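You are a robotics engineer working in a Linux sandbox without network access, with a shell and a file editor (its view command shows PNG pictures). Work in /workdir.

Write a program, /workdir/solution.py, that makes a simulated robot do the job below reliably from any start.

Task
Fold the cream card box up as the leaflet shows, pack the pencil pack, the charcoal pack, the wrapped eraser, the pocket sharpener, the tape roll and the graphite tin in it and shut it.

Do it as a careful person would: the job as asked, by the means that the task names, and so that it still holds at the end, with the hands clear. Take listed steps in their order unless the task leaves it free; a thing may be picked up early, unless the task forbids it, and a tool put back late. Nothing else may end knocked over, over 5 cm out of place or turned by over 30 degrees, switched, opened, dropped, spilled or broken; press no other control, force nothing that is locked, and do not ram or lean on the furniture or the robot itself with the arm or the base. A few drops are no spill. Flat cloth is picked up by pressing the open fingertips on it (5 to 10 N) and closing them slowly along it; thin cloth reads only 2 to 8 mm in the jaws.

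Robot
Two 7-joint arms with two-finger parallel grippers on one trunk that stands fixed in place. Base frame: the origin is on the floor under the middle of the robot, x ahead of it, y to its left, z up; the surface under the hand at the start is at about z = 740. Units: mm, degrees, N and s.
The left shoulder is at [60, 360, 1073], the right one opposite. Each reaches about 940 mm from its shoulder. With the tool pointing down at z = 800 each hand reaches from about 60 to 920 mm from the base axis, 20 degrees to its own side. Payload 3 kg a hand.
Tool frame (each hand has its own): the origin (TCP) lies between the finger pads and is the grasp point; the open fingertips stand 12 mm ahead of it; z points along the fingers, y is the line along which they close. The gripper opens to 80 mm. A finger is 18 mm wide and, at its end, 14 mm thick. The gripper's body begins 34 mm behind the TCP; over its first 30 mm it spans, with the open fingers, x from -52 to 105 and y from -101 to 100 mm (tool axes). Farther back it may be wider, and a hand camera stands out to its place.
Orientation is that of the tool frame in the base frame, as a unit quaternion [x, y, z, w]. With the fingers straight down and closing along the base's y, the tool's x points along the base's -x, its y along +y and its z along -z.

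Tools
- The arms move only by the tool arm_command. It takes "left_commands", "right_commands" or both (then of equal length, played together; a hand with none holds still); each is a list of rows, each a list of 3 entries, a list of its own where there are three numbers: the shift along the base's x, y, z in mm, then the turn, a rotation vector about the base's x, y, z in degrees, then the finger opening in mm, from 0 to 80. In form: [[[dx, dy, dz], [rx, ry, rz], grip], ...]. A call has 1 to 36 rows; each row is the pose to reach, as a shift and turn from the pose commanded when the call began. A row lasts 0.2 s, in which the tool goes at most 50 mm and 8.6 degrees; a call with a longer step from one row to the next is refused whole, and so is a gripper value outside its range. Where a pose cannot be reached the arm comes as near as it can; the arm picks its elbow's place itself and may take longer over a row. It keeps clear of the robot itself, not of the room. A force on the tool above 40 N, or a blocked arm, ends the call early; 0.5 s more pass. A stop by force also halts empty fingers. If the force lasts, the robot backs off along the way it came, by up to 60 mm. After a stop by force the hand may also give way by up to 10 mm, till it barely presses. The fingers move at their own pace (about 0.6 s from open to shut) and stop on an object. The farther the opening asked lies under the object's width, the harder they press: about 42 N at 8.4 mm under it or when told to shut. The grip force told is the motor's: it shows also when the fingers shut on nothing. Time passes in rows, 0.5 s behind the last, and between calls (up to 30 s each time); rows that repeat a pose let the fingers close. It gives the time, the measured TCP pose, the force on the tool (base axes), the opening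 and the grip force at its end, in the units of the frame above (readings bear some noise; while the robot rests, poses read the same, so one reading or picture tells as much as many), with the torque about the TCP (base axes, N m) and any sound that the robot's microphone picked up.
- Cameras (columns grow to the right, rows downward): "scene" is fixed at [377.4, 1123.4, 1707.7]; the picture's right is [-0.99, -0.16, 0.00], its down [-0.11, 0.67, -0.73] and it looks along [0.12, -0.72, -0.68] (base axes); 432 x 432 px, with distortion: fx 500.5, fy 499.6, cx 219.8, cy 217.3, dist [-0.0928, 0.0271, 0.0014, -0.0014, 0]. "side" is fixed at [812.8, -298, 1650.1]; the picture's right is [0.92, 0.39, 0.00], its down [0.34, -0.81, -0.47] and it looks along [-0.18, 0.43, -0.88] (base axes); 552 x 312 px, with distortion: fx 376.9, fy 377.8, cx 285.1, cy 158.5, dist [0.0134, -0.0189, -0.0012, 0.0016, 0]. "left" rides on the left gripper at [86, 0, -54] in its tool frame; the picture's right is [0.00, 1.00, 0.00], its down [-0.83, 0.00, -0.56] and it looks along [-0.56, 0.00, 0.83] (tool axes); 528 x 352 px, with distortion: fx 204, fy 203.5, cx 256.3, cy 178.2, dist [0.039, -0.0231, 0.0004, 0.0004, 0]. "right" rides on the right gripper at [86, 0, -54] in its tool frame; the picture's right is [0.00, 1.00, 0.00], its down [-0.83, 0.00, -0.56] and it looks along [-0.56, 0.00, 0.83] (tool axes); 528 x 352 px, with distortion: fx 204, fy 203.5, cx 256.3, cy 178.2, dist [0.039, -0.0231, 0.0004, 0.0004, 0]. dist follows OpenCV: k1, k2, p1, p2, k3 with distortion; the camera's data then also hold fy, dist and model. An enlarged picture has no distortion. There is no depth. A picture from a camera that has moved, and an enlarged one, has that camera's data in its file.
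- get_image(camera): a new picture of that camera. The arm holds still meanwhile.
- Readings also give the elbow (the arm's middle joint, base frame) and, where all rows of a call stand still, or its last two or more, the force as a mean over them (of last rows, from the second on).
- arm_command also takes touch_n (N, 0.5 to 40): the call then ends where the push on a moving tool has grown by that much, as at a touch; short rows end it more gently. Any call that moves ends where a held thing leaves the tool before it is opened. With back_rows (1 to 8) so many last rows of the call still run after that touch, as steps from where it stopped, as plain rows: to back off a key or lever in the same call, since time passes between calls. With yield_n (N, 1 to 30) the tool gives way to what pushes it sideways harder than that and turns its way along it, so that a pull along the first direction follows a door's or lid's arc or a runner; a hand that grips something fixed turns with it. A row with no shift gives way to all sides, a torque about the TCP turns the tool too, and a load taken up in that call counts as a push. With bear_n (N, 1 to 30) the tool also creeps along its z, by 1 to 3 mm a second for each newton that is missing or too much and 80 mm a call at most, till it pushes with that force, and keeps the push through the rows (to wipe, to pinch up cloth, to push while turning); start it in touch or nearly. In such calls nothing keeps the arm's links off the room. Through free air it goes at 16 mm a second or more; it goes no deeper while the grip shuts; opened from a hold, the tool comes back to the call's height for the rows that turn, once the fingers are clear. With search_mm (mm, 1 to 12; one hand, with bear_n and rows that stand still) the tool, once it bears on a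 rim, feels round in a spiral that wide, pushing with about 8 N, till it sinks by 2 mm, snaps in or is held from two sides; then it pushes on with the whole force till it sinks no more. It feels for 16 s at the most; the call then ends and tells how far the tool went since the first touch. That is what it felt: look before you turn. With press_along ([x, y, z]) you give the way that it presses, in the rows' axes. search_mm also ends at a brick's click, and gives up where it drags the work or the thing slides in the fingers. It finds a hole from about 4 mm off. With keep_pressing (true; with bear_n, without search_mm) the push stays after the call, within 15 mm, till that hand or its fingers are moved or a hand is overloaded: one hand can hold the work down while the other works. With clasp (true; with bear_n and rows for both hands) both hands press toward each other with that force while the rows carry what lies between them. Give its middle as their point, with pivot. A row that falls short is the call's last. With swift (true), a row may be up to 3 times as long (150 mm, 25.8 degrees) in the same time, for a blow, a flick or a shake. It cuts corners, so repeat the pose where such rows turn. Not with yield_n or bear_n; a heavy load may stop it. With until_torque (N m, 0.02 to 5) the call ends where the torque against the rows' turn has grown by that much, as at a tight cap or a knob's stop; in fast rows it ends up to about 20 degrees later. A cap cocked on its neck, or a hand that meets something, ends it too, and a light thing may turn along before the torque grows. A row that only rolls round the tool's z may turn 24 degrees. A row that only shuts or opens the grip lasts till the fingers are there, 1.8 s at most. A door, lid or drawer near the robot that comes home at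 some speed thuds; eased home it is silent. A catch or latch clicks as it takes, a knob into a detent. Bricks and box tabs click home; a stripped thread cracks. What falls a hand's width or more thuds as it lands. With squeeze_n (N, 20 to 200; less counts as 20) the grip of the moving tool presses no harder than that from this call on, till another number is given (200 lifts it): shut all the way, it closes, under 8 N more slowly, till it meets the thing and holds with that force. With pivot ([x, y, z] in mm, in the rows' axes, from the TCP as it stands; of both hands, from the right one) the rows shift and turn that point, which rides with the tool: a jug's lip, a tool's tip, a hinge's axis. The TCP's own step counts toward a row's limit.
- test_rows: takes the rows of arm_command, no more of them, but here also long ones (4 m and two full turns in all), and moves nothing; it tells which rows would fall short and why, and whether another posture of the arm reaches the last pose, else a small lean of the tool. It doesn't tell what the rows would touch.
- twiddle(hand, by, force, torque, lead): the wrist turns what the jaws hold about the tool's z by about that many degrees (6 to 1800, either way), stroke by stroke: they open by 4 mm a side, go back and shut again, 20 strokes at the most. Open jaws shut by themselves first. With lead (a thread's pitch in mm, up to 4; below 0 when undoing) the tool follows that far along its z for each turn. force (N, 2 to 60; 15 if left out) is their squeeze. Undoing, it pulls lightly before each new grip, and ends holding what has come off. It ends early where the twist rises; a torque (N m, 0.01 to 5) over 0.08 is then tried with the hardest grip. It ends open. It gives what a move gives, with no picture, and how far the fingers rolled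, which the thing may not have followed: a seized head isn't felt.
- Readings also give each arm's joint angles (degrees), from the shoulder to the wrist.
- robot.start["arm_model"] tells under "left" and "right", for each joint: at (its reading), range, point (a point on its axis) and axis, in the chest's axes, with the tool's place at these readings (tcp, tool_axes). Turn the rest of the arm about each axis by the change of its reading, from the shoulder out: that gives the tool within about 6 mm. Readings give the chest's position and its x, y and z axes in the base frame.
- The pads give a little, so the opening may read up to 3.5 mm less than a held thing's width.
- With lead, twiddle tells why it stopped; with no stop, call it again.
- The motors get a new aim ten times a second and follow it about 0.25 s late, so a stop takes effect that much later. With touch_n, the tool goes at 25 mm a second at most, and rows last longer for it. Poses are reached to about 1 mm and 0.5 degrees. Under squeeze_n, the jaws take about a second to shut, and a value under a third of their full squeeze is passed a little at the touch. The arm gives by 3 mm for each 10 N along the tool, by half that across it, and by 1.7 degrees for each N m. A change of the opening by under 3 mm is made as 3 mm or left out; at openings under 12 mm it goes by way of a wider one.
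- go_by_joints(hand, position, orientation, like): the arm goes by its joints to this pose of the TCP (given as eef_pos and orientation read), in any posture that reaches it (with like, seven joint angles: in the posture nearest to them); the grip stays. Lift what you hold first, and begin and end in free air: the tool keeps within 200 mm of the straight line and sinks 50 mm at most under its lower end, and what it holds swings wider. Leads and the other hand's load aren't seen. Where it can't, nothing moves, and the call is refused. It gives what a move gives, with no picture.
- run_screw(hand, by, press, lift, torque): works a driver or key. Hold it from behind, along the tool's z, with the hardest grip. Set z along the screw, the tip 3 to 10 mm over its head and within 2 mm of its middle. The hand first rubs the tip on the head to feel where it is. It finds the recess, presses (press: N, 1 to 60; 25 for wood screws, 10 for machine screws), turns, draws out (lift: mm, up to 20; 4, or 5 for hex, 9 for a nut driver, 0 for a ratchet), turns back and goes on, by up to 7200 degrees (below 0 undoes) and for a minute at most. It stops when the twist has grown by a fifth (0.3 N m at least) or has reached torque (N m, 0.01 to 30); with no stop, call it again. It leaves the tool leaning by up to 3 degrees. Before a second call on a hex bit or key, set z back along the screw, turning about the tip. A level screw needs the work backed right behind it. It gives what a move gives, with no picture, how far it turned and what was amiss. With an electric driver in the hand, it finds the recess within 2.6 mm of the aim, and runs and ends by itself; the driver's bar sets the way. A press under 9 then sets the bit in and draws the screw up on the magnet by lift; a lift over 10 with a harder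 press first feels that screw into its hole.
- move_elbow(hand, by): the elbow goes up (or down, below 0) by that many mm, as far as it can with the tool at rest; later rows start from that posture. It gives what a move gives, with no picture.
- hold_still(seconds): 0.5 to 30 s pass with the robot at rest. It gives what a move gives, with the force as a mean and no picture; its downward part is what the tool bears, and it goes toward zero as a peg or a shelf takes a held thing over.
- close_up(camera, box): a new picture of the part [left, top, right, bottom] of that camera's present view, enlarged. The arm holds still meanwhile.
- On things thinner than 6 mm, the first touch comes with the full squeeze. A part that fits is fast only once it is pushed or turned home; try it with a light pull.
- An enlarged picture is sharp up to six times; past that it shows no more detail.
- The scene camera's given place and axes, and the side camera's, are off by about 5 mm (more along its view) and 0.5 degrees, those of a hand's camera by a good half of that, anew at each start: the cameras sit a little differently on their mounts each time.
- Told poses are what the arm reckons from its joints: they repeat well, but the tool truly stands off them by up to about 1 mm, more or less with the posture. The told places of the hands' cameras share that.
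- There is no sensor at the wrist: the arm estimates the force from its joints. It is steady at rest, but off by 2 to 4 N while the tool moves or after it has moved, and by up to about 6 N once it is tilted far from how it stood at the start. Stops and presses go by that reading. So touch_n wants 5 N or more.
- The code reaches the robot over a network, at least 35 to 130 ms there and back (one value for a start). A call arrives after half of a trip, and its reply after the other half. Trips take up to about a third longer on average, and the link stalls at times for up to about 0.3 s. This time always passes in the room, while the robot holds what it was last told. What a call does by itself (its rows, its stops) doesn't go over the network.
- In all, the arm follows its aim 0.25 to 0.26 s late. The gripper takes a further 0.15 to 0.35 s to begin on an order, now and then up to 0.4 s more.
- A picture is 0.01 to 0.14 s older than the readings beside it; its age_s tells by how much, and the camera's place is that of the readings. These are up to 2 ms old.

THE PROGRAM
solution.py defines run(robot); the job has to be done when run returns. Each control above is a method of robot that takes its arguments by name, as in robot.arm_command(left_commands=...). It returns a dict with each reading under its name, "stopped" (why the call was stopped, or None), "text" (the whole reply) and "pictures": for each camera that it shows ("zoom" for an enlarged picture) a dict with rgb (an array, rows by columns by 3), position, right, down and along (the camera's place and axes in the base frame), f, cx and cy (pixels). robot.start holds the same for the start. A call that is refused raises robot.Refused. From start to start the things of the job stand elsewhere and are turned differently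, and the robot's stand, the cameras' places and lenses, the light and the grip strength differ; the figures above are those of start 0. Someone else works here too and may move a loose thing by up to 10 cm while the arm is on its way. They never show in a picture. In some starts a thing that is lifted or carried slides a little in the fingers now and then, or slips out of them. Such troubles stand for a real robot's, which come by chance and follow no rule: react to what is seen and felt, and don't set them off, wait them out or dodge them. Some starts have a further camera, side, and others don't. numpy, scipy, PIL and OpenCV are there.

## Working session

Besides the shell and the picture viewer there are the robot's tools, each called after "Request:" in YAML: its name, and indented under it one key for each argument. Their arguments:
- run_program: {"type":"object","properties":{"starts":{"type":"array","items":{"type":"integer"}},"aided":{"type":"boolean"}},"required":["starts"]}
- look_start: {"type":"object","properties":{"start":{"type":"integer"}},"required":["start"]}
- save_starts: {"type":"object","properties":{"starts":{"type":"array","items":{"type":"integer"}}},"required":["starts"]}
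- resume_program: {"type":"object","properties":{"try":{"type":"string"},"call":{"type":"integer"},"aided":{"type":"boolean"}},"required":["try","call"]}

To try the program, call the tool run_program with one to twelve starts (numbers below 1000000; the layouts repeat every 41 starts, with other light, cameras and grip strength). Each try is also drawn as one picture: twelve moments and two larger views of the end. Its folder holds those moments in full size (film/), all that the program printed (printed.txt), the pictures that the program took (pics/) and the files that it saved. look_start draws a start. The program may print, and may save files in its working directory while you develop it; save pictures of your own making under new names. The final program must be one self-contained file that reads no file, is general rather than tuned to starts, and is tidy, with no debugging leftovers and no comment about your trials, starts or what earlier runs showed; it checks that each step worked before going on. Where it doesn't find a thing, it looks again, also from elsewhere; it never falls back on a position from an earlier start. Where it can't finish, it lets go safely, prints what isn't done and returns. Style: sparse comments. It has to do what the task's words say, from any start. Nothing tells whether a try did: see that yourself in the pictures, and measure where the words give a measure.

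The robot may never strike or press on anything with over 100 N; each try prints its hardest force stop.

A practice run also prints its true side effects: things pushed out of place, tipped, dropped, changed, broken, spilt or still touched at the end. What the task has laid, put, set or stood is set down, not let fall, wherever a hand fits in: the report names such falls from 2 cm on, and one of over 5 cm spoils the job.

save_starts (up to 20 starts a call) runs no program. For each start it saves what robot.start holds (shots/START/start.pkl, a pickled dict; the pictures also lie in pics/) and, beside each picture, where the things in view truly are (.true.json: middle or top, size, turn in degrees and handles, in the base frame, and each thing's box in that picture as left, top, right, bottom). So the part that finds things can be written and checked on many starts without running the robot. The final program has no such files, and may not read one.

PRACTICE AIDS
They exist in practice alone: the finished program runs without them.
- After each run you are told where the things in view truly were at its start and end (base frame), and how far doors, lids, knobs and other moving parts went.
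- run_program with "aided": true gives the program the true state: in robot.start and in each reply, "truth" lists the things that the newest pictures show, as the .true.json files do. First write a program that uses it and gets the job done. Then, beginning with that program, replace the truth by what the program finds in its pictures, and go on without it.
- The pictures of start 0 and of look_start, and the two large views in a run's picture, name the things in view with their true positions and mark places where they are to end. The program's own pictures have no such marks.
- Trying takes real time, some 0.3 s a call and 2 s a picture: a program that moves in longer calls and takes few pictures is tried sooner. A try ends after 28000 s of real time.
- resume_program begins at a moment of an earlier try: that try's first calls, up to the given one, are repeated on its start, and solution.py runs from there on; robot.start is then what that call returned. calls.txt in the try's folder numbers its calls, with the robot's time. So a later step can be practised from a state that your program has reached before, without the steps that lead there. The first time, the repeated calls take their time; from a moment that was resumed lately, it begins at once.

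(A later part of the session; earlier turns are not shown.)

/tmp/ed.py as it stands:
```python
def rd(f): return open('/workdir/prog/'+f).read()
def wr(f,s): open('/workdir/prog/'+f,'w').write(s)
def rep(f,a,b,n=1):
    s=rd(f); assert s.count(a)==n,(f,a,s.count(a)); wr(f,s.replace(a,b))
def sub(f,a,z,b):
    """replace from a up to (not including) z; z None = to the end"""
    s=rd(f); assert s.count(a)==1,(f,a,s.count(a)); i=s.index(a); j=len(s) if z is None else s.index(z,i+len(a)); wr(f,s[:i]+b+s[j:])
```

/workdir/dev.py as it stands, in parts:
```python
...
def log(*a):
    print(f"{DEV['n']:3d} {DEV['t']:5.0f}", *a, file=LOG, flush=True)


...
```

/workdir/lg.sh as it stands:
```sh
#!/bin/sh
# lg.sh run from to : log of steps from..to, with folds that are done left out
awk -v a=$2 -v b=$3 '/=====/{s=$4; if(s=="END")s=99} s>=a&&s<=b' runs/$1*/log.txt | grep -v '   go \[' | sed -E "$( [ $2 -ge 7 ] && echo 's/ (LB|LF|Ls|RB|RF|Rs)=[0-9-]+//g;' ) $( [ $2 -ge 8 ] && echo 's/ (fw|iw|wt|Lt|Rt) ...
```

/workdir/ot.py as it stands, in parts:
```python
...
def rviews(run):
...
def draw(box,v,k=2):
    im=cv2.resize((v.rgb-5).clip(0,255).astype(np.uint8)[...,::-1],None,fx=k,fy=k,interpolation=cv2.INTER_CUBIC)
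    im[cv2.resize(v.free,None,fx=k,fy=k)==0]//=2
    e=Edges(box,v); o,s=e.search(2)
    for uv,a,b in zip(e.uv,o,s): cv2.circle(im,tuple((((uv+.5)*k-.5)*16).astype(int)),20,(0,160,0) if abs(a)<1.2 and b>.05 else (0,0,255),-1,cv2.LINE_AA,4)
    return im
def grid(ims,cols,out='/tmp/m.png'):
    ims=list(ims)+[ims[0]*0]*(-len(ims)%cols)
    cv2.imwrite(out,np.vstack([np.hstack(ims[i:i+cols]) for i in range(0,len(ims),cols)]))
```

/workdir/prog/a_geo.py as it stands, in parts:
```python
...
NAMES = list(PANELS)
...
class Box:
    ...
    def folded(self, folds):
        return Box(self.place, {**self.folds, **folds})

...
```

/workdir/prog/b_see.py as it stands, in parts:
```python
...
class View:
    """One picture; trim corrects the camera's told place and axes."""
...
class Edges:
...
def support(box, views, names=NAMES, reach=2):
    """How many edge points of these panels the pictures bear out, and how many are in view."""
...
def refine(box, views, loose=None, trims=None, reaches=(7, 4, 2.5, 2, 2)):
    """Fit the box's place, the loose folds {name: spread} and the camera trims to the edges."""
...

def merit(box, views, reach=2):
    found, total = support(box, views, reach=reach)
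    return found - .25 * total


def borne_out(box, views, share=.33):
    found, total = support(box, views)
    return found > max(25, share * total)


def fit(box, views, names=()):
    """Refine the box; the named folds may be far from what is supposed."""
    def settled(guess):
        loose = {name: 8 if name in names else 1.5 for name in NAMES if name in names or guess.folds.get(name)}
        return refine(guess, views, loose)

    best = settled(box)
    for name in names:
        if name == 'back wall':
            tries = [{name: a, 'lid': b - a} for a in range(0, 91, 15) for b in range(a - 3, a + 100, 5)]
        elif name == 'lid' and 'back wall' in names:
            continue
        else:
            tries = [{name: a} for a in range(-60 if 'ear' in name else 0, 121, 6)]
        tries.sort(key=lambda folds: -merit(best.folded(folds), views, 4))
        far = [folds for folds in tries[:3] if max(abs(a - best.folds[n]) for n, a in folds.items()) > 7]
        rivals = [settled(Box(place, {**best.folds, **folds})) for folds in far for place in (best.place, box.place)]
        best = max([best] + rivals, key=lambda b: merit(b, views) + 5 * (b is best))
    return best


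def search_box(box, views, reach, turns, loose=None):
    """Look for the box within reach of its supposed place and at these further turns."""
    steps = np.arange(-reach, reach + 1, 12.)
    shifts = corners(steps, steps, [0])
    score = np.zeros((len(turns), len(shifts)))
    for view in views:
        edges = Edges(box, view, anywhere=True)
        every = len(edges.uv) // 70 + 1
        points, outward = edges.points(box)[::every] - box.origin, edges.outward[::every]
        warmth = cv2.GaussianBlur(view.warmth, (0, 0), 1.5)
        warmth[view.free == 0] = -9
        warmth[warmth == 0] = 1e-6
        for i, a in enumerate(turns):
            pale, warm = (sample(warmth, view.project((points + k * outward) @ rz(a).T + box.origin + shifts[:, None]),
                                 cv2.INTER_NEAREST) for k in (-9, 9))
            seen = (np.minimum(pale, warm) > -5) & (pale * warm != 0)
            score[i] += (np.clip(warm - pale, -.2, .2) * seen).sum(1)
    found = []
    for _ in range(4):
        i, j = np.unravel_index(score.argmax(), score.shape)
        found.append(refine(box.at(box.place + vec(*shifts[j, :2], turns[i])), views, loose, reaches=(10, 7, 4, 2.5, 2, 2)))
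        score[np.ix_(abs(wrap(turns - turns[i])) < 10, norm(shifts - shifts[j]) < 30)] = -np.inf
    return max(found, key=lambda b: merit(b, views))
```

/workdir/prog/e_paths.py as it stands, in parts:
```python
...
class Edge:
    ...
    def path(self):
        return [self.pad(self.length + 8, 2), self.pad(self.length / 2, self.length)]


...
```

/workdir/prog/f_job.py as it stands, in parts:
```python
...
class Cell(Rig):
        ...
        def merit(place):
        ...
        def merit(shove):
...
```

```bash
cd /workdir && cat > vset.py <<'E'
"""collect verify calls of runs -> /tmp/vset/<run>.pkl (raw pictures + free masks)"""
from ot import *
import re
os.makedirs('/tmp/vset',exist_ok=True)
def collect(run):
    R=rviews(run); byn={r['n']:r for r in R}; out=[]; step=0
    for l in open(f'/workdir/runs/{run}/log.txt'):
        w=l.split()
        if '=====' in l: step=int(w[3]) if w[3]!='END' else 99
        if len(w)>2 and w[2] in('look','over'):
            n=int(w[0]); k=l.split('|')[0].count('[')-2
            if w[2]=='look':
                g=[byn[i] for i in (n-1,n) if i in byn and byn[i]['folds']==byn[n]['folds'] and np.allclose(byn[i]['place'],byn[n]['place'])]
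                if len(g)==2 and g[0]['hand']==g[1]['hand']: g=g[1:]
            else: g=[r for r in R if r['n']<=n][-4:]
            f=g[-1]['folds']
            if w[2]=='over': names=None
            elif k==0: names=[]
            elif step in(1,2): names=[a for a in f if f[a] in(90,-33)] if k==3 else [a for a in f if f[a]==21]
            elif step<7: names=[a for a in f if f[a]==86]
            else: names={7:['front wall'],14:['back wall','lid'],15:['back wall','flap'],19:['back wall','lid'],20:['back wall','lid']}.get(step) or (['left wing','right wing'] if k==2 else [a for a in f if f[a]==98][:1])
            if names or names is None:
                t=g[-1].get('true')
                out.append(dict(run=run,n=n,step=step,names=names,place=g[-1]['place'],folds=f,true=t and (t.place,t.folds),line=l,
                  views=[dict(picture=r['picture'],hand=r['hand'],trim=r['trim'],free=r['view'].free) for r in g]))
    pickle.dump(out,open(f'/tmp/vset/{run}.pkl','wb')); return len(out)
def load(run):
    C=pickle.load(open(f'/tmp/vset/{run}.pkl','rb'))
    return C
def mkv(c):
    V=[]
    for v in c['views']:
        V.append(View(v['picture'],v['hand'],v['trim'])); V[-1].free=v['free']
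    return V
RUNS=sorted(os.path.basename(f)[:-4] for f in glob.glob('/tmp/vset/*.pkl'))
if __name__=='__main__':
    for d in sys.argv[1:]:
        print(d,collect(os.path.basename(d)),flush=True)
E
OMP_NUM_THREADS=1 python3 vset.py runs/063_start* runs/066_start* | tr '\n' ' '
cat > vt.py <<'E'
from vset import *
def one(a):
    run,steps=a; out=[]
    for c in load(run):
        if c['names'] and c['step'] in steps:
            V=mkv(c); b=Box(c['place'],c['folds']); f=fit(b,V,c['names']); t=Box(*c['true'])
            for n in c['names']:
                out.append((c['step'],n,run,c['n'],b.folds.get(n,0),f.folds[n],t.folds.get(n,np.nan),support(f,V,[n])))
    return out
if __name__=='__main__':
    from multiprocessing import Pool
    steps=[int(a) for a in sys.argv[1:]] or range(30)
    with Pool(2) as P: A=sum(P.map(one,[(r,steps) for r in RUNS]),[])
    import collections; G=collections.defaultdict(list)
    for a in A: G[a[0],a[1]].append(a)
    for k in sorted(G):
        print(k,' '.join(f"{a[5]:.0f}/{a[6]:.0f}"+(f"!({a[2][-2:]}:{a[3]} {a[7][0]:.0f}/{a[7][1]:.0f})" if abs(a[5]-a[6])>7 else '') for a in G[k]))
E
OMP_NUM_THREADS=1 timeout 550 python3 vt.py
```

```text
runs/063_start10 16 runs/063_start16 19 runs/063_start19 11 runs/063_start24 18 runs/063_start35 16 runs/063_start8 18 runs/066_start42 15 runs/066_start44 17 runs/066_start45 19 runs/066_start47 20 runs/066_start48 17 runs/066_start50 23 runs/066_start52 23 runs/066_start54 18 runs/066_start55 18 runs/066_start56 19 (1, 'left back ear') -35/-36 -37/-36 -35/-36 -34/-36 -40/-37 -35/-35
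(1, 'left front ear') -34/-35 -34/-35 -32/-34 -35/-34 -33/-33 -32/-33
(1, 'left side') 92/93 93/93 94/93 93/93 97/93 93/92
(1, 'right back ear') -35/-36 -36/-37 -34/-36 -35/-35 -37/-36 -36/-36 -35/-36 -35/-37 -35/-36 -37/-36
(1, 'right front ear') -34/-34 -33/-34 -31/-34 -36/-35 -35/-34 -32/-34 -34/-34 -33/-34 -35/-35 -34/-34
(1, 'right side') 93/93 93/93 92/92 94/93 91/93 94/93 92/93 16/15 92/93 93/93 93/93
(2, 'left back ear') -36/-36 -35/-36 -36/-36 -37/-36 -38/-36 -34/-36 -35/-36 -36/-36 -37/-36 -37/-36
(2, 'left front ear') -33/-34 -31/-34 -33/-34 -37/-34 -34/-34 -30/-34 -35/-35 -34/-34 -30/-34 -32/-35
(2, 'left side') 93/93 94/93 94/93 95/93 89/93 95/93 94/92 93/93 94/92 94/93
(2, 'right back ear') -36/-36 -34/-36 -35/-36 -34/-35 -31/-35 -34/-36
(2, 'right front ear') -33/-34 -33/-34 -30/-34 -36/-34 -35/-33 -33/-34
(2, 'right side') 94/93 93/92 92/92 91/92 91/92 93/93
(3, 'left back ear') 84/84 87/87 89/86 86/86 86/86 1/87!(t8:143 7/23) 1/87!(42:128 10/23) 87/86 1/86!(45:100 7/24) 5/87!(47:112 3/21) 92/87 86/86 1/86!(52:146 8/23) 88/86 86/86 95/87!(56:142 1/13)
(4, 'right back ear') 84/84 84/84 86/84 84/84 85/84 92/84!(t8:173 7/35) 84/84 85/84 85/84 86/84 85/84 84/84 83/84 85/84 83/84 85/84
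(5, 'left front ear') 86/86 89/87 85/86 85/86 90/86 85/86 84/86 86/86 86/86 119/87!(47:163 8/23) 86/86 86/86 84/86 91/86 86/86 87/87
(6, 'right front ear') 87/87 87/86 87/86 85/86 87/86 86/86 86/86 87/86 87/86 114/86!(47:192 1/26) 87/86 88/86 122/86!(52:216 5/24) 87/86 87/86 87/86
(7, 'front wall') 87/90 87/90 87/90 85/90 88/90 23/20 86/90 87/90 25/23 87/90 22/20 86/90 24/21 89/90 22/19 11/24!(50:256 4/20) 14/25!(50:265 6/20) 14/24!(50:274 1/20) 14/24!(50:283 8/20) 87/90 24/19 86/90 24/18 86/90 23/18 86/90 24/22 88/90
(14, 'back wall') 40/0!(10:340 20/29) 41/0!(16:384 20/30) 41/0!(24:436 19/30) 41/0!(35:351 17/30) 40/0!(t8:385 19/29) 33/0!(42:360 12/30) 42/0!(44:349 22/30) 40/0!(45:363 12/30) 4/0 4/3 4/3 5/3 41/0!(48:340 17/30) 40/0!(50:454 16/29) 41/0!(52:410 18/30) 40/0!(54:383 19/30) 40/0!(55:351 23/29) 41/0!(56:368 20/30)
(14, 'lid') 1/0 -0/0 -1/0 -1/0 0/0 15/16 -1/0 0/0 18/10!(47:365 3/16) 19/21 19/22 20/22 -1/0 0/-0 0/0 -0/0 1/-0 -1/-0
(15, 'back wall') 40/0!(10:357 13/31) 40/0!(16:401 19/31) 40/0!(24:453 15/31) 40/0!(35:368 10/31) 40/0!(t8:403 16/31) 40/0!(44:367 15/31) 40/0!(45:381 16/31) 40/0!(48:357 15/31) 39/0!(50:472 16/30) 40/0!(52:427 16/31) 40/0!(54:401 15/31) 40/0!(55:369 14/31) 40/0!(56:385 20/31)
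(15, 'flap') 55/55 55/55 55/55 54/54 56/55 57/55 115/55!(45:381 34/81) 54/54 55/54 56/55 56/55 54/55 58/55
(16, 'left wing') 58/58 58/58 58/58 58/58 58/58 44/57!(44:399 32/51) 58/58 58/57 57/57 58/58 58/58 49/57!(55:401 37/52) 48/58!(56:417 39/53)
(16, 'right wing') 49/58!(10:389 33/50) 58/58 57/58 57/58 57/58 58/58 58/58 57/58 59/58 57/58 58/58 57/58 58/58
(17, 'left wing') 91/91 93/92 91/91 96/92 92/90 91/90 94/91 95/91 92/90 94/93 94/92 94/92 92/92
(18, 'right wing') 92/92 49/91!(16:477 12/26) 93/92 91/90 93/91 92/91 94/92 92/90 93/90 48/92!(52:502 14/29) 50/91!(54:477 17/27) 49/92!(55:445 14/34) 93/92
(19, 'back wall') 46/90!(10:461 5/8) 48/90!(16:512 7/8) 48/90!(24:556 6/8) 44/90!(35:471 4/8) 51/90!(t8:507 4/9) 50/90!(44:477 5/9) 51/90!(45:492 4/9) 47/90!(48:460 2/8) 52/90!(50:576 4/10) 39/90!(52:537 6/9) 45/90!(54:512 5/8) 46/91!(55:480 2/10) 51/91!(56:497 5/9)
(19, 'lid') 37/34 34/33 36/34 38/34 30/33 30/33 30/34 35/34 28/32 43/34!(52:537 27/91) 38/34 36/34 30/33
(20, 'back wall') 85/88 85/88 85/88 86/87 85/87 87/89 84/87 86/88 86/88 88/89 89/88 85/87 84/87
(20, 'lid') 95/95 95/95 95/94 95/94 95/94 93/92 96/94 93/95 95/92 91/93 90/94 93/94 96/94
```

```bash
cd /workdir && cat > vshow.py <<'E'
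from vset import *
ims=[]
for a in sys.argv[1:]:
    s,n=a.split(':'); run=[r for r in RUNS if r.endswith('start'+s)][-1]
    c=[c for c in load(run) if c['n']==int(n)][0]; V=mkv(c); b=Box(c['place'],c['folds']); f=fit(b,V,c['names'])
    g=refine(b,V,{name: 8 if name in c['names'] else 1.5 for name in NAMES if name in c['names'] or b.folds.get(name)})
    t=Box(*c['true']); t2=refine(b.folded({n:t.folds[n] for n in c['names']}),V)
    print(a,len(V),[(k,[round(x.folds[k]) for x in(b,g,f,t2)],[np.array(support(x,V,[k])) for x in (g,f,t2)]) for k in c['names']],[round(merit(x,V)) for x in (g,f,t2)])
    k=max(range(len(V)),key=lambda i:support(t2,[V[i]],c['names'])[1]+support(f,[V[i]],c['names'])[1])
    ims+=[draw(t2,V[k],1.5),draw(f,V[k],1.5)]
grid(ims,2)
E
python3 vshow.py 42:128 47:163 52:216
```

```text
42:128 2 [('left back ear', [86, 88, 1, 87], [array([ 5.9, 12. ]), array([10., 23.]), array([ 8., 12.])])] [248, 257, 186]
47:163 2 [('left front ear', [86, 85, 119, 87], [array([10.3, 18. ]), array([ 8.4, 23. ]), array([ 8.4, 24. ])])] [134, 141, 118]
52:216 2 [('right front ear', [86, 85, 122, 86], [array([10.8, 17. ]), array([ 5.5, 24. ]), array([14., 17.])])] [100, 112, 93]
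```

View /tmp/m.png

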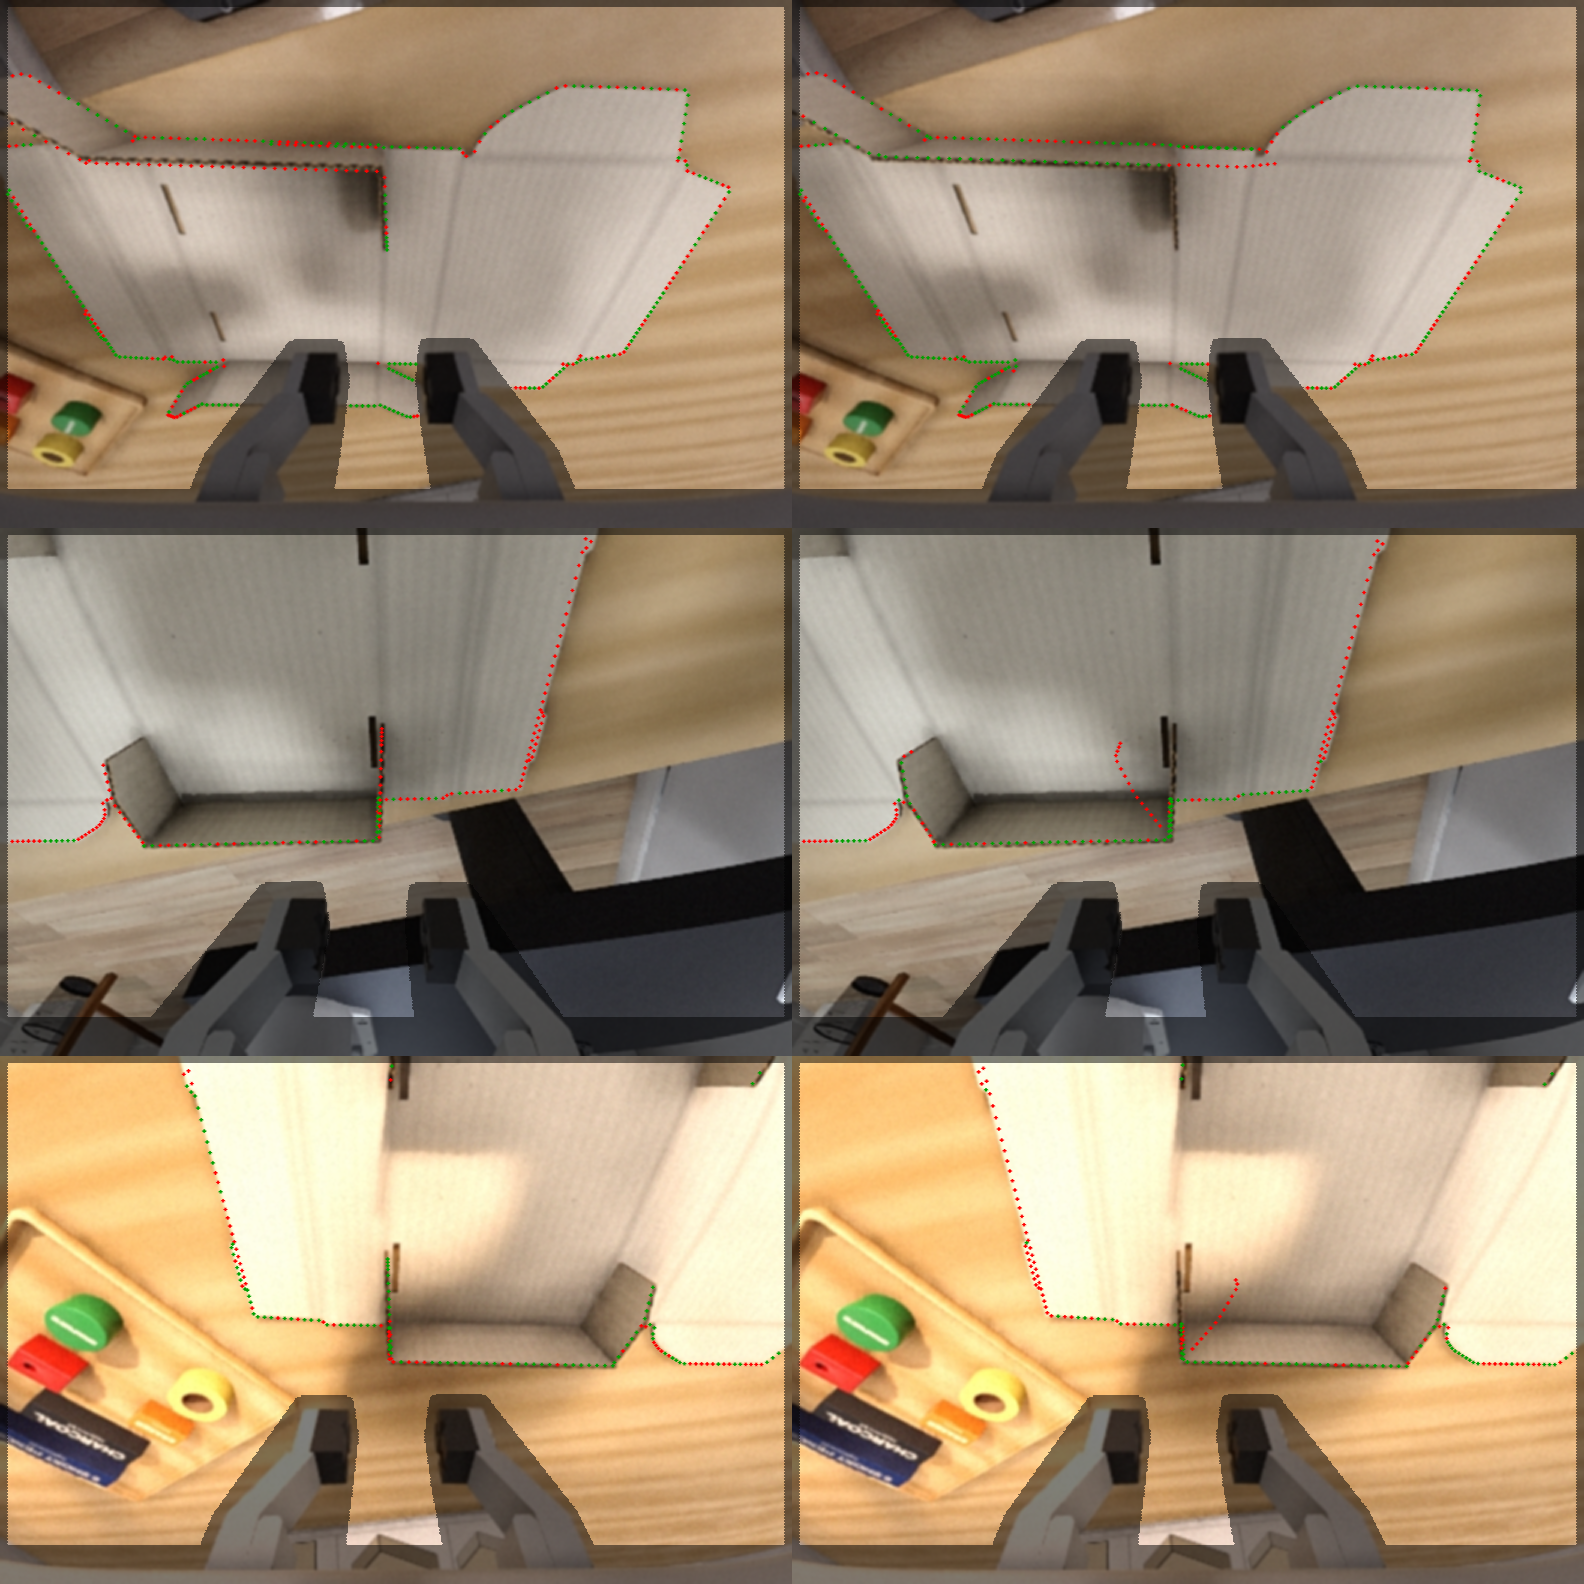

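```bash
cd /workdir && python3 vshow.py 45:381 44:399 16:477
```

```text
45:381 2 [('back wall', [42, 41, 40, 0], [array([13.2, 31. ]), array([16.4, 31. ]), array([ 2.8, 32. ])]), ('flap', [56, 57, 115, 55], [array([30.7, 49. ]), array([34., 81.]), array([ 0., 64.])])] [161, 174, 61]
44:399 2 [('left wing', [60, 57, 44, 57], [array([31.8, 62. ]), array([32., 51.]), array([44.8, 63. ])]), ('right wing', [60, 58, 58, 58], [array([40., 64.]), array([48.7, 64. ]), array([40.2, 64. ])])] [97, 106, 104]
16:477 2 [('right wing', [98, 92, 49, 91], [array([17.9, 45. ]), array([12.1, 26. ]), array([22.6, 47. ])])] [63, 75, 68]
```

View /tmp/m.png

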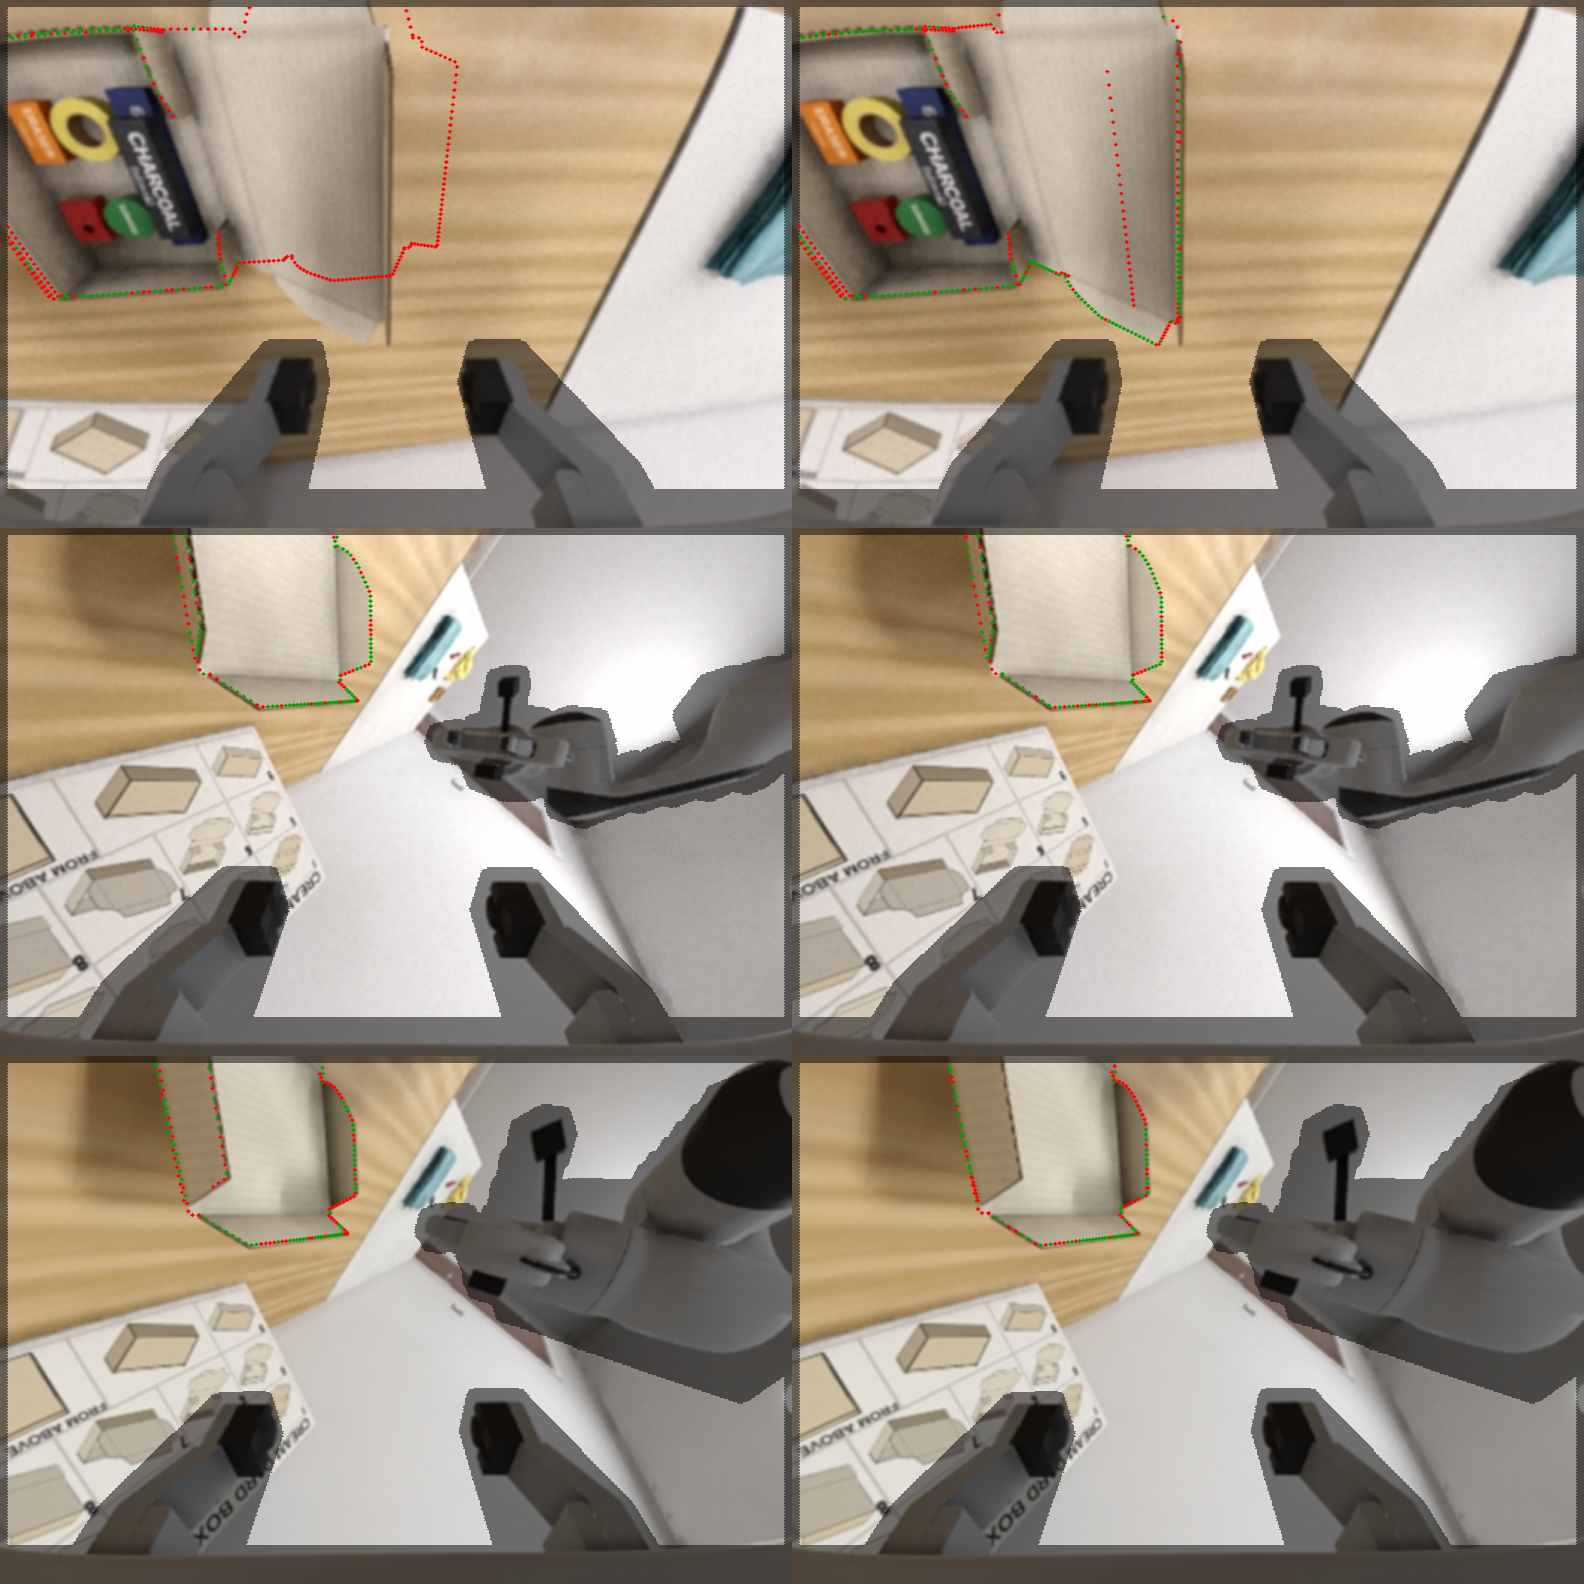

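```bash
cd /workdir && python3 - <<'E'
exec(open('/tmp/ed.py').read())
sub('b_see.py',"def merit(box, views, reach=2):","def borne_out",'''def merit(box, views, names=NAMES, reach=2):
    found, total = support(box, views, names, reach)
    return found - .25 * total


''')
sub('b_see.py',"    best = settled(box)\n","def search_box",'''    best = settled(box)
    for name in names:
        if name == 'back wall':
            own, tries = [name, 'lid'], [{name: a, 'lid': b - a} for a in range(0, 91, 15) for b in range(a - 3, a + 100, 5)]
        elif name == 'lid' and 'back wall' in names:
            continue
        else:
            own, tries = [name], [{name: a} for a in range(-60 if 'ear' in name else 0, 121, 6)]
        tries.sort(key=lambda folds: -merit(best.folded(folds), views, reach=4))
        far = [folds for folds in tries[:3] if max(abs(a - best.folds[n]) for n, a in folds.items()) > 7]
        rivals = [settled(Box(place, {**best.folds, **folds})) for folds in [{}] + far for place in (best.place, box.place)]
        best = max([best] + rivals,
                   key=lambda b: merit(b, views) + merit(b, views, own) + 8 * (abs(b.folds[name] - best.folds[name]) < 7))
    return best


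''')
E
cat > vt2.py <<'E'
from vset import *
# wrong expectations
W={2:[{'left back ear':86},{'right front ear':86}],3:[{'left back ear':50}],4:[{'right back ear':50}],5:[{'left front ear':-30}],15:[{'flap':0},{'left wing':60,'right wing':60}],16:[{'left wing':98},{'right wing':98},{'left wing':10,'right wing':10}],19:[{'back wall':88,'lid':92}],20:[{'back wall':52,'lid':40}],14:[{'back wall':0,'lid':0}]}
def one(a):
    run,steps=a; out=[]
    for c in load(run):
        if c['names'] and c['step'] in steps and c['step'] in W:
            V=mkv(c); t=Box(*c['true']); good=fit(Box(c['place'],c['folds']),V,c['names'])
            for w in W[c['step']]:
                b=Box(c['place'],good.folds).folded(w); f=fit(b,V,list(w))
                for n in w: out.append((c['step'],n+f' exp {w[n]}',run,c['n'],0,f.folds[n],good.folds.get(n,0),support(f,V,[n])))
    return out
if __name__=='__main__':
    from multiprocessing import Pool
    steps=[int(a) for a in sys.argv[1:]] or range(30)
    with Pool(2) as P: A=sum(P.map(one,[(r,steps) for r in RUNS[1::2]]),[])
    import collections; G=collections.defaultdict(list)
    for a in A: G[a[0],a[1]].append(a)
    for k in sorted(G):
        print(k,' '.join(f"{a[5]:.0f}/{a[6]:.0f}"+("!" if abs(a[5]-a[6])>9 else '') for a in G[k]))
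E
OMP_NUM_THREADS=1 timeout 550 python3 vt.py 3 4 5 6 7 14 15 16 17 18 19 20 | grep -v "back wall') 4[01]/0"
```

```text
(3, 'left back ear') 84/84 87/87 89/86 1/86!(24:144 8/23) 86/86 1/87!(t8:143 7/23) 88/87 87/86 88/86 86/87 93/87 86/86 87/86 88/86 86/86 86/87
(4, 'right back ear') 84/84 84/84 86/84 84/84 85/84 84/84 84/84 85/84 85/84 85/84 85/84 84/84 83/84 85/84 83/84 85/84
(5, 'left front ear') 86/86 85/87 85/86 85/86 90/86 85/86 84/86 85/86 86/86 85/87 87/86 86/86 84/86 91/86 86/86 87/87
(6, 'right front ear') 87/87 87/86 87/86 85/86 87/86 86/86 86/86 87/86 87/86 87/86 87/86 88/86 85/86 87/86 87/86 87/86
(7, 'front wall') 85/90 85/90 85/90 84/90 88/90 23/20 84/90 87/90 25/23 87/90 23/20 84/90 24/21 87/90 22/19 11/24!(50:256 4/20) 14/25!(50:265 6/20) 13/24!(50:274 3/20) 13/24!(50:283 6/20) 88/90 20/19 86/90 24/18 84/90 23/18 86/90 24/22 88/90
(14, 'lid') 1/0 -0/0 -1/0 -1/0 0/0 15/16 -1/0 0/0 18/10!(47:365 3/16) 19/21 19/22 20/22 0/0 0/-0 0/0 -0/0 1/-0 -1/-0
(15, 'flap') 55/55 55/55 55/55 54/54 56/55 59/55 58/55 54/54 55/54 56/55 56/55 54/55 58/55
(16, 'left wing') 58/58 58/58 58/58 58/58 58/58 57/57 58/58 58/57 57/57 58/58 58/58 58/57 49/58!(56:417 40/53)
(16, 'right wing') 58/58 58/58 58/58 57/58 57/58 58/58 58/58 58/58 58/58 57/58 58/58 58/58 58/58
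(17, 'left wing') 91/91 94/92 91/91 96/92 92/90 91/90 93/91 94/91 92/90 94/93 94/92 94/92 92/92
(18, 'right wing') 92/92 92/91 93/92 91/90 93/91 93/91 95/92 92/90 94/90 93/92 50/91!(54:477 17/27) 49/92!(55:445 14/34) 93/92
(19, 'back wall') 46/90!(10:461 5/8) 48/90!(16:512 7/8) 46/90!(24:556 6/8) 44/90!(35:471 5/8) 51/90!(t8:507 5/9) 50/90!(44:477 5/9) 51/90!(45:492 4/9) 47/90!(48:460 2/8) 52/90!(50:576 7/10) 47/90!(52:537 2/8) 45/90!(54:512 3/8) 46/91!(55:480 4/10) 51/91!(56:497 5/9)
(19, 'lid') 37/34 34/33 37/34 39/34 30/33 30/33 30/34 35/34 29/32 34/34 38/34 37/34 30/33
(20, 'back wall') 85/88 84/88 85/88 86/87 85/87 87/89 84/87 86/88 86/88 88/89 89/88 85/87 84/87
(20, 'lid') 95/95 96/95 95/94 95/94 95/94 93/92 96/94 94/95 95/92 91/93 90/94 93/94 96/94
```

```bash
cd /workdir && OMP_NUM_THREADS=1 timeout 570 python3 vt2.py
```

```text
(2, 'left back ear exp 86') -36/-36 -35/-35 -37/-36 -38/-38 -36/-36 -35/-35 -36/-37 -36/-37
(2, 'right front ear exp 86') -34/-34 -35/-34 -36/-36 -33/-34 -35/-36 -32/-33 -36/-36 -36/-36
(3, 'left back ear exp 50') 87/87 50/1! 91/1! 87/87 50/86! 86/86 88/88 97/86!
(4, 'right back ear exp 50') 84/84 84/84 84/84 85/85 85/85 83/84 85/85 85/85
(5, 'left front ear exp -30') -22/85! 92/85 85/85 85/85 90/85 87/86 85/91 87/87
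(14, 'back wall exp 0') 40/41 41/41 40/40 42/42 4/4 4/4 4/4 5/5 40/40 40/40 41/41
(14, 'lid exp 0') 0/-0 -1/-1 0/0 -1/-1 18/18 19/19 19/19 20/20 1/0 -0/-0 -1/-1
(15, 'flap exp 0') 55/55 55/55 123/56! 120/59! 55/55 56/56 121/58!
(15, 'left wing exp 60') 4/0 8/0 2/0 6/0 6/0 7/0 5/0
(15, 'right wing exp 60') -0/0 5/0 1/0 3/0 -0/0 1/0 1/0
(16, 'left wing exp 10') 58/58 58/58 58/58 57/57 57/57 58/58 57/49
(16, 'left wing exp 98') 58/58 58/58 58/58 82/57! 48/57 58/58 49/49
(16, 'right wing exp 10') 57/58 57/58 58/57 58/58 58/58 58/58 59/58
(16, 'right wing exp 98') 58/58 58/58 58/57 58/58 58/58 58/58 58/58
(19, 'back wall exp 88') 98/48! 46/46 51/51 50/50 52/52 44/45 52/51
(19, 'lid exp 92') 78/34! 37/37 30/30 31/30 29/29 38/38 29/30
(20, 'back wall exp 52') 85/84 85/85 85/85 89/87 90/86 89/89 84/84
(20, 'lid exp 40') 96/96 96/95 95/95 91/93 91/95 92/90 97/96
```

```bash
cd /workdir && ./lg.sh 066_start50 7 7 170 | head -90
```

```text
176 308 ===== 7 roll the front wall over (real 500 cpu 35)
176 308 stage 8 [30 24 15 117 -8 38 -116] [-52 2 60 152 -10 22 2]
181 317 look [520.8 203.6 -14.6] [309 540] | box[-0.2 1.4]-0.4/0 wt=1
185 324 press L[-45.8 85.3 4.3][-4.4 5.1 28.9]79 R[2.4 -142.8 132.6][-1.1 -0.8 0.1]80 box[-0.2 1.4]-0.4/0 wt=1
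186 324 look [521.1 203.2 -14.7] [93.3 176] | box[-0.6 1.7]-0.3/0 wt=1
191 333 pre L[-45.8 85 4.3][-4.1 5.6 29.2]79 R[0.2 -133.6 1.8][-2.1 -11.4 6.5]80 box[-0.2 1.4]-0.4/0 wt=1
193 341 lifted L[-45.9 85.3 4.2][-4.4 6 29.6]79 R[0.6 -83.1 82.4][0.3 -4.6 2.6]80 box[-0.4 2.4]0.6/0 fw=43 iw=12 wt=22
195 344 look [521.6 204.5 -14.6] fw=22 [108 155] [10.8 20] | box[-0.7 0.3]0.6/0 fw=19 wt=8
199 355 raised L[-45.8 85 4.2][-3.9 5.2 29.4]79 R[29.6 -110.1 85.1][0 0.3 -0.7]50 box[-0.2 1.4]0.6/0 fw=19 wt=8
200 362 rolled L[-45.8 84.9 4.2][-4.2 4.9 29.6]79 R[30.1 -65.8 9.4][-0.7 -1 -0.2]28 box[-0.2 1.4]0.6/0 fw=18 wt=8
202 365 z9 L[-45.9 84.9 4.9][-2.7 3.6 18.6]79 R[30.3 -73.3 9.6][-1.9 -0 0.6]0 box[-0.2 1.4]0.6/0 fw=18 wt=8
203 367 z12 L[-45.9 84.9 4.9][-2.8 3.5 18.6]79 R[30.1 -73.2 12.3][-0.7 -1.1 0.1]0 box[-0.2 1.4]0.6/0 fw=18 wt=8
204 368 z15 L[-45.9 84.9 4.9][-2.8 3.4 18.6]79 R[30.2 -72.8 15.2][-0.1 -0.4 0.3]0 box[-0.2 1.4]0.6/0 fw=18 wt=8
205 370 z18 L[-45.8 84.8 4.9][-2.8 3.3 18.6]79 R[30.2 -73.2 18][-1 0.4 -0]0 box[-0.2 1.4]0.6/0 fw=18 wt=8
206 371 z21 L[-45.8 84.8 4.8][-2.8 3.3 18.6]79 R[30.5 -72.6 21.6][-1.3 0.6 0.2]0 box[-0.2 1.4]0.6/0 fw=18 wt=8
208 376 z9 L[-45.9 84.7 4.8][-2.8 3.2 18.6]79 R[29.8 -73.1 9][-1.4 -0.1 0.1]0 box[-0.2 1.4]0.6/0 fw=17 wt=8
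209 378 z12 L[-45.9 84.7 4.8][-2.9 3.1 18.6]79 R[29.6 -73.1 11.9][-2.3 0.9 -0.5]0 box[-0.2 1.4]0.6/0 fw=17 wt=8
210 379 z15 L[-46 84.5 4.7][-2.9 3.2 18.6]79 R[30 -73 15.4][-1.6 -0.5 -0.9]0 box[-0.2 1.4]0.6/0 fw=17 wt=8
211 381 z18 L[-46 84.5 4.7][-2.9 3.1 18.6]79 R[29.9 -73 18.4][-1.8 -0.4 -0.7]0 box[-0.2 1.4]0.6/0 fw=17 wt=8
212 382 z21 L[-46 84.5 4.7][-2.9 3.1 18.6]79 R[30.3 -72.7 21.4][-1 -1.1 1]0 box[-0.2 1.4]0.6/0 fw=17 wt=8
214 387 z9 L[-46 84.5 4.7][-3 3 18.6]79 R[30.3 -72.9 9.4][-0.5 -0.4 0.2]0 box[-0.2 1.4]0.6/0 fw=17 wt=8
215 388 z12 L[-46.1 84.5 4.7][-2.9 2.9 18.6]79 R[30.1 -73.5 12.1][0.2 -1.1 -0.2]0 box[-0.2 1.4]0.6/0 fw=17 wt=8
216 390 z15 L[-46 84.4 4.7][-2.9 2.9 18.6]79 R[30.2 -73.3 15.5][-1.2 1.9 -0.7]0 box[-0.2 1.4]0.6/0 fw=17 wt=8
217 391 z18 L[-46 84.4 4.7][-3 2.9 18.6]79 R[30.2 -73.1 18.4][-0.9 -0.1 1.2]0 box[-0.2 1.4]0.6/0 fw=17 wt=8
218 393 z21 L[-46 84.4 4.7][-3 2.8 18.6]80 R[30 -73.5 21.1][-0.3 -0.6 0.8]0 box[-0.2 1.4]0.6/0 fw=17 wt=8
220 397 z9 L[-46 84.4 4.7][-3 2.7 18.6]80 R[30 -73.2 9.3][-0.3 0.2 -1.9]0 box[-0.2 1.4]0.6/0 fw=17 wt=8
221 399 z12 L[-46 84.4 4.7][-3 2.6 18.6]80 R[30 -73.4 12.4][-0.1 -0.3 0.4]0 box[-0.2 1.4]0.6/0 fw=17 wt=8
222 400 z15 L[-46 84.4 4.7][-3 2.7 18.6]80 R[30.2 -73.2 15.4][-0.5 -1.1 -0.8]0 box[-0.2 1.4]0.6/0 fw=17 wt=8
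223 402 z18 L[-46 84.3 4.7][-3 2.6 18.6]80 R[29.9 -73.3 18.5][-1.9 -1.5 0.3]0 box[-0.2 1.4]0.6/0 fw=17 wt=8
224 404 z21 L[-46 84.3 4.7][-3.1 2.6 18.6]80 R[29.9 -73.2 21.3][-1 0.1 -1]0 box[-0.2 1.4]0.6/0 fw=17 wt=8
225 406 !! TROUBLE the inner wall did not go home
225 406 L[-46.1 84.3 4.7][-3.1 2.6 18.6]80 R[30.3 -65.2 9.7][-0.3 -1.6 -1]28 box[-0.2 1.4]0.6/0 fw=17 wt=8
236 421 over [518.4 203.6 -14.6] fw=4 iw=35 wt=-5 [626.6 1220] | box[0.3 1.5]0.6/0 fw=17 wt=8
236 421 stage 8 [30 23 15 118 -8 37 -116] [-52 1 60 153 -8 22 0]
241 442 look [519.4 203.4 -14.4] fw=3 iw=33 wt=-7 [294.9 536] | box[-0.8 1.4]0.4/0 fw=17 wt=8
246 449 press L[-46.2 84.6 4.4][-2.2 6.6 28.3]79 R[-1.3 -142.5 132.6][-1.3 -0.6 -1.3]80 box[-0.8 1.4]0.4/0 wt=8
247 449 look [519.9 203.5 -14.4] fw=2 iw=32 wt=-8 [85 170] | box[-1.3 1.3]0.4/0 wt=8
252 458 pre L[-46.4 84.4 4.4][-2.6 6.6 27.9]79 R[0.8 -132 2.5][-2.9 -11.2 6.9]80 box[-0.8 1.4]0.4/0 fw=6 wt=8
254 467 lifted L[-46.4 84.3 4.3][-2.8 6.1 28.4]79 R[0 -82.3 81.5][0.9 -1.4 0.1]80 box[-0.8 1.4]0.4/0 fw=51 iw=6 wt=16
256 470 look [519.4 203.5 -14.5] fw=11 iw=33 wt=-7 [87.6 156] [3.8 20] | box[-0.5 0.3]0.5/0 fw=24 wt=8
261 478 pre L[-46.4 84.1 4.4][-2.6 5.9 27.8]79 R[0.7 -132.1 2.5][-0.5 -12.8 8.5]80 box[-0.6 0.4]0.4/0 fw=4 wt=9
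263 487 lifted L[-46.4 84.1 4.3][-2.8 5.6 28.3]79 R[0.1 -81.3 80.6][-2.2 -1.8 0]80 box[-0.6 0.4]0.4/0 fw=52 iw=6 wt=15
265 490 look [520 203.4 -14.5] fw=14 iw=33 wt=-7 [91.4 156] [5.9 20] | box[-1.1 0.3]0.5/0 fw=25 wt=8
270 499 pre L[-46.4 83.9 4.4][-2.7 5.7 27.8]79 R[0.2 -132.2 2.5][-2.1 -12.9 5.8]80 box[-0.6 0.4]0.4/0 fw=5 iw=1 wt=9
272 508 lifted L[-46.4 83.9 4.3][-2.9 5.3 28.3]79 R[-0.3 -81.7 81.2][0.7 -1.3 -1.9]80 box[-0.6 0.4]0.4/0 fw=52 iw=6 wt=16
274 511 look [519.4 203.3 -14.3] fw=14 iw=33 wt=-7 [78.6 155] [1 20] | box[-0.5 0.6]0.3/0 fw=24 wt=8
279 520 pre L[-46.5 83.8 4.3][-2.7 5.3 27.8]79 R[0.6 -132.7 2.3][-3.1 -12.5 9.2]80 box[-0.6 0.4]0.4/0 fw=4 wt=8
281 529 lifted L[-46.5 83.8 4.3][-2.9 5 28.4]79 R[-0.4 -82.1 80.9][-1.1 -1.5 -2.5]80 box[-0.6 0.4]0.4/0 fw=52 iw=6 wt=15
283 532 look [520 203 -14.4] fw=14 iw=33 wt=-7 [88.7 155] [8 20] | box[-1.2 0.7]0.4/0 fw=24 wt=8
283 532 !! TROUBLE the pad slipped off the edge
283 532 L[-46.4 83.7 4.3][-2.7 5.1 27.7]79 R[-0.5 -144.9 116.3][-1.3 -0.1 1.6]80 box[-0.6 0.4]0.4/0 fw=24 wt=8
294 546 over [516.4 202.3 -14.2] fw=28 iw=16 wt=-9 [664.1 1176] | box[0.1 1.8]0.2/0 fw=24 wt=8
294 546 settle 27.7 None
294 546 stage 8 [30 23 15 119 -7 37 -116] [-52 -0 60 153 -6 22 -0]
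299 572 look [516.9 202.4 -14.2] fw=27 iw=15 wt=-9 [332.2 528] | box[-0.3 1.6]0.2/0 fw=24 wt=8
303 578 press L[-45.4 85.4 3.9][-4.7 6.8 29.9]79 R[-1 -142.8 132.9][0.1 -0.2 0.1]80 box[1 0.9]0.2/0 wt=8
304 578 look [518 202.1 -14.5] fw=27 iw=15 wt=-9 [105 166] | box[-0.2 0.8]0.5/0 wt=8
308 589 raised L[-45.1 85 3.9][-4.3 6.2 31.1]79 R[29.6 -108.7 86.6][0.6 -1.5 1.8]50 box[1 0.9]0.2/0 fw=85 iw=7 wt=17
309 596 >> arm_command stopped in row 33 (right hand): the held thing left the tool; the commanded pose is now the measured one
310 597 rolled L[-45.3 83.9 4.4][-9.2 3.6 34.5]80 R[29.9 -64 12.1][-0.1 -3.3 6.2]28 box[1.2 -0.1]0.2/0 fw=90 iw=55 wt=98
312 600 z9 L[-45.2 84.3 4.8][-6.8 2.8 24.1]80 R[29.7 -71.2 11.3][-0.4 1 5.5]14 box[1.2 -0.1]0.2/0 fw=90 iw=101 wt=71
313 602 z12 L[-45.2 84.6 4.8][-7 3.4 24.3]80 R[30 -73.4 11.5][0.7 -1.4 1.4]9 box[1.2 -0.1]0.2/0 fw=90 iw=110 wt=70
317 609 d3 L[-45.6 185 110.4][-3.1 -0.3 1.6]80 R[30.7 -70.8 11.8][-1.5 -1.3 6.3]9 box[1.4 3]0.2/0 fw=90 iw=110 wt=70
318 610 d6 L[-45.7 184.9 110.5][-3.1 -0.3 1.6]80 R[30.7 -70.8 11.8][-1.2 -2 11.5]9 box[1.4 3]0.2/0 fw=90 iw=110 wt=71
319 612 d9 L[-45.8 184.8 110.6][-3.1 -0.3 1.6]80 R[30.7 -70.7 11.6][-2.7 -4.9 17.3]9 box[1.4 3]0.2/0 fw=90 iw=108 wt=72
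320 613 >> arm_command heard: click, click
320 613 d12 L[-45.9 184.7 110.6][-3.1 -0.3 1.6]80 R[30.9 -70.5 10.2][-4 -6.8 21.7]9 box[1.4 3]0.2/0 fw=90 iw=101 wt=80
325 618 look [519.5 204.2 -14.3] fw=87 iw=100 wt=80 [283.5 476] [14 41] | box[-0.7 0.7]0.3/0 fw=90 iw=99 wt=80
```

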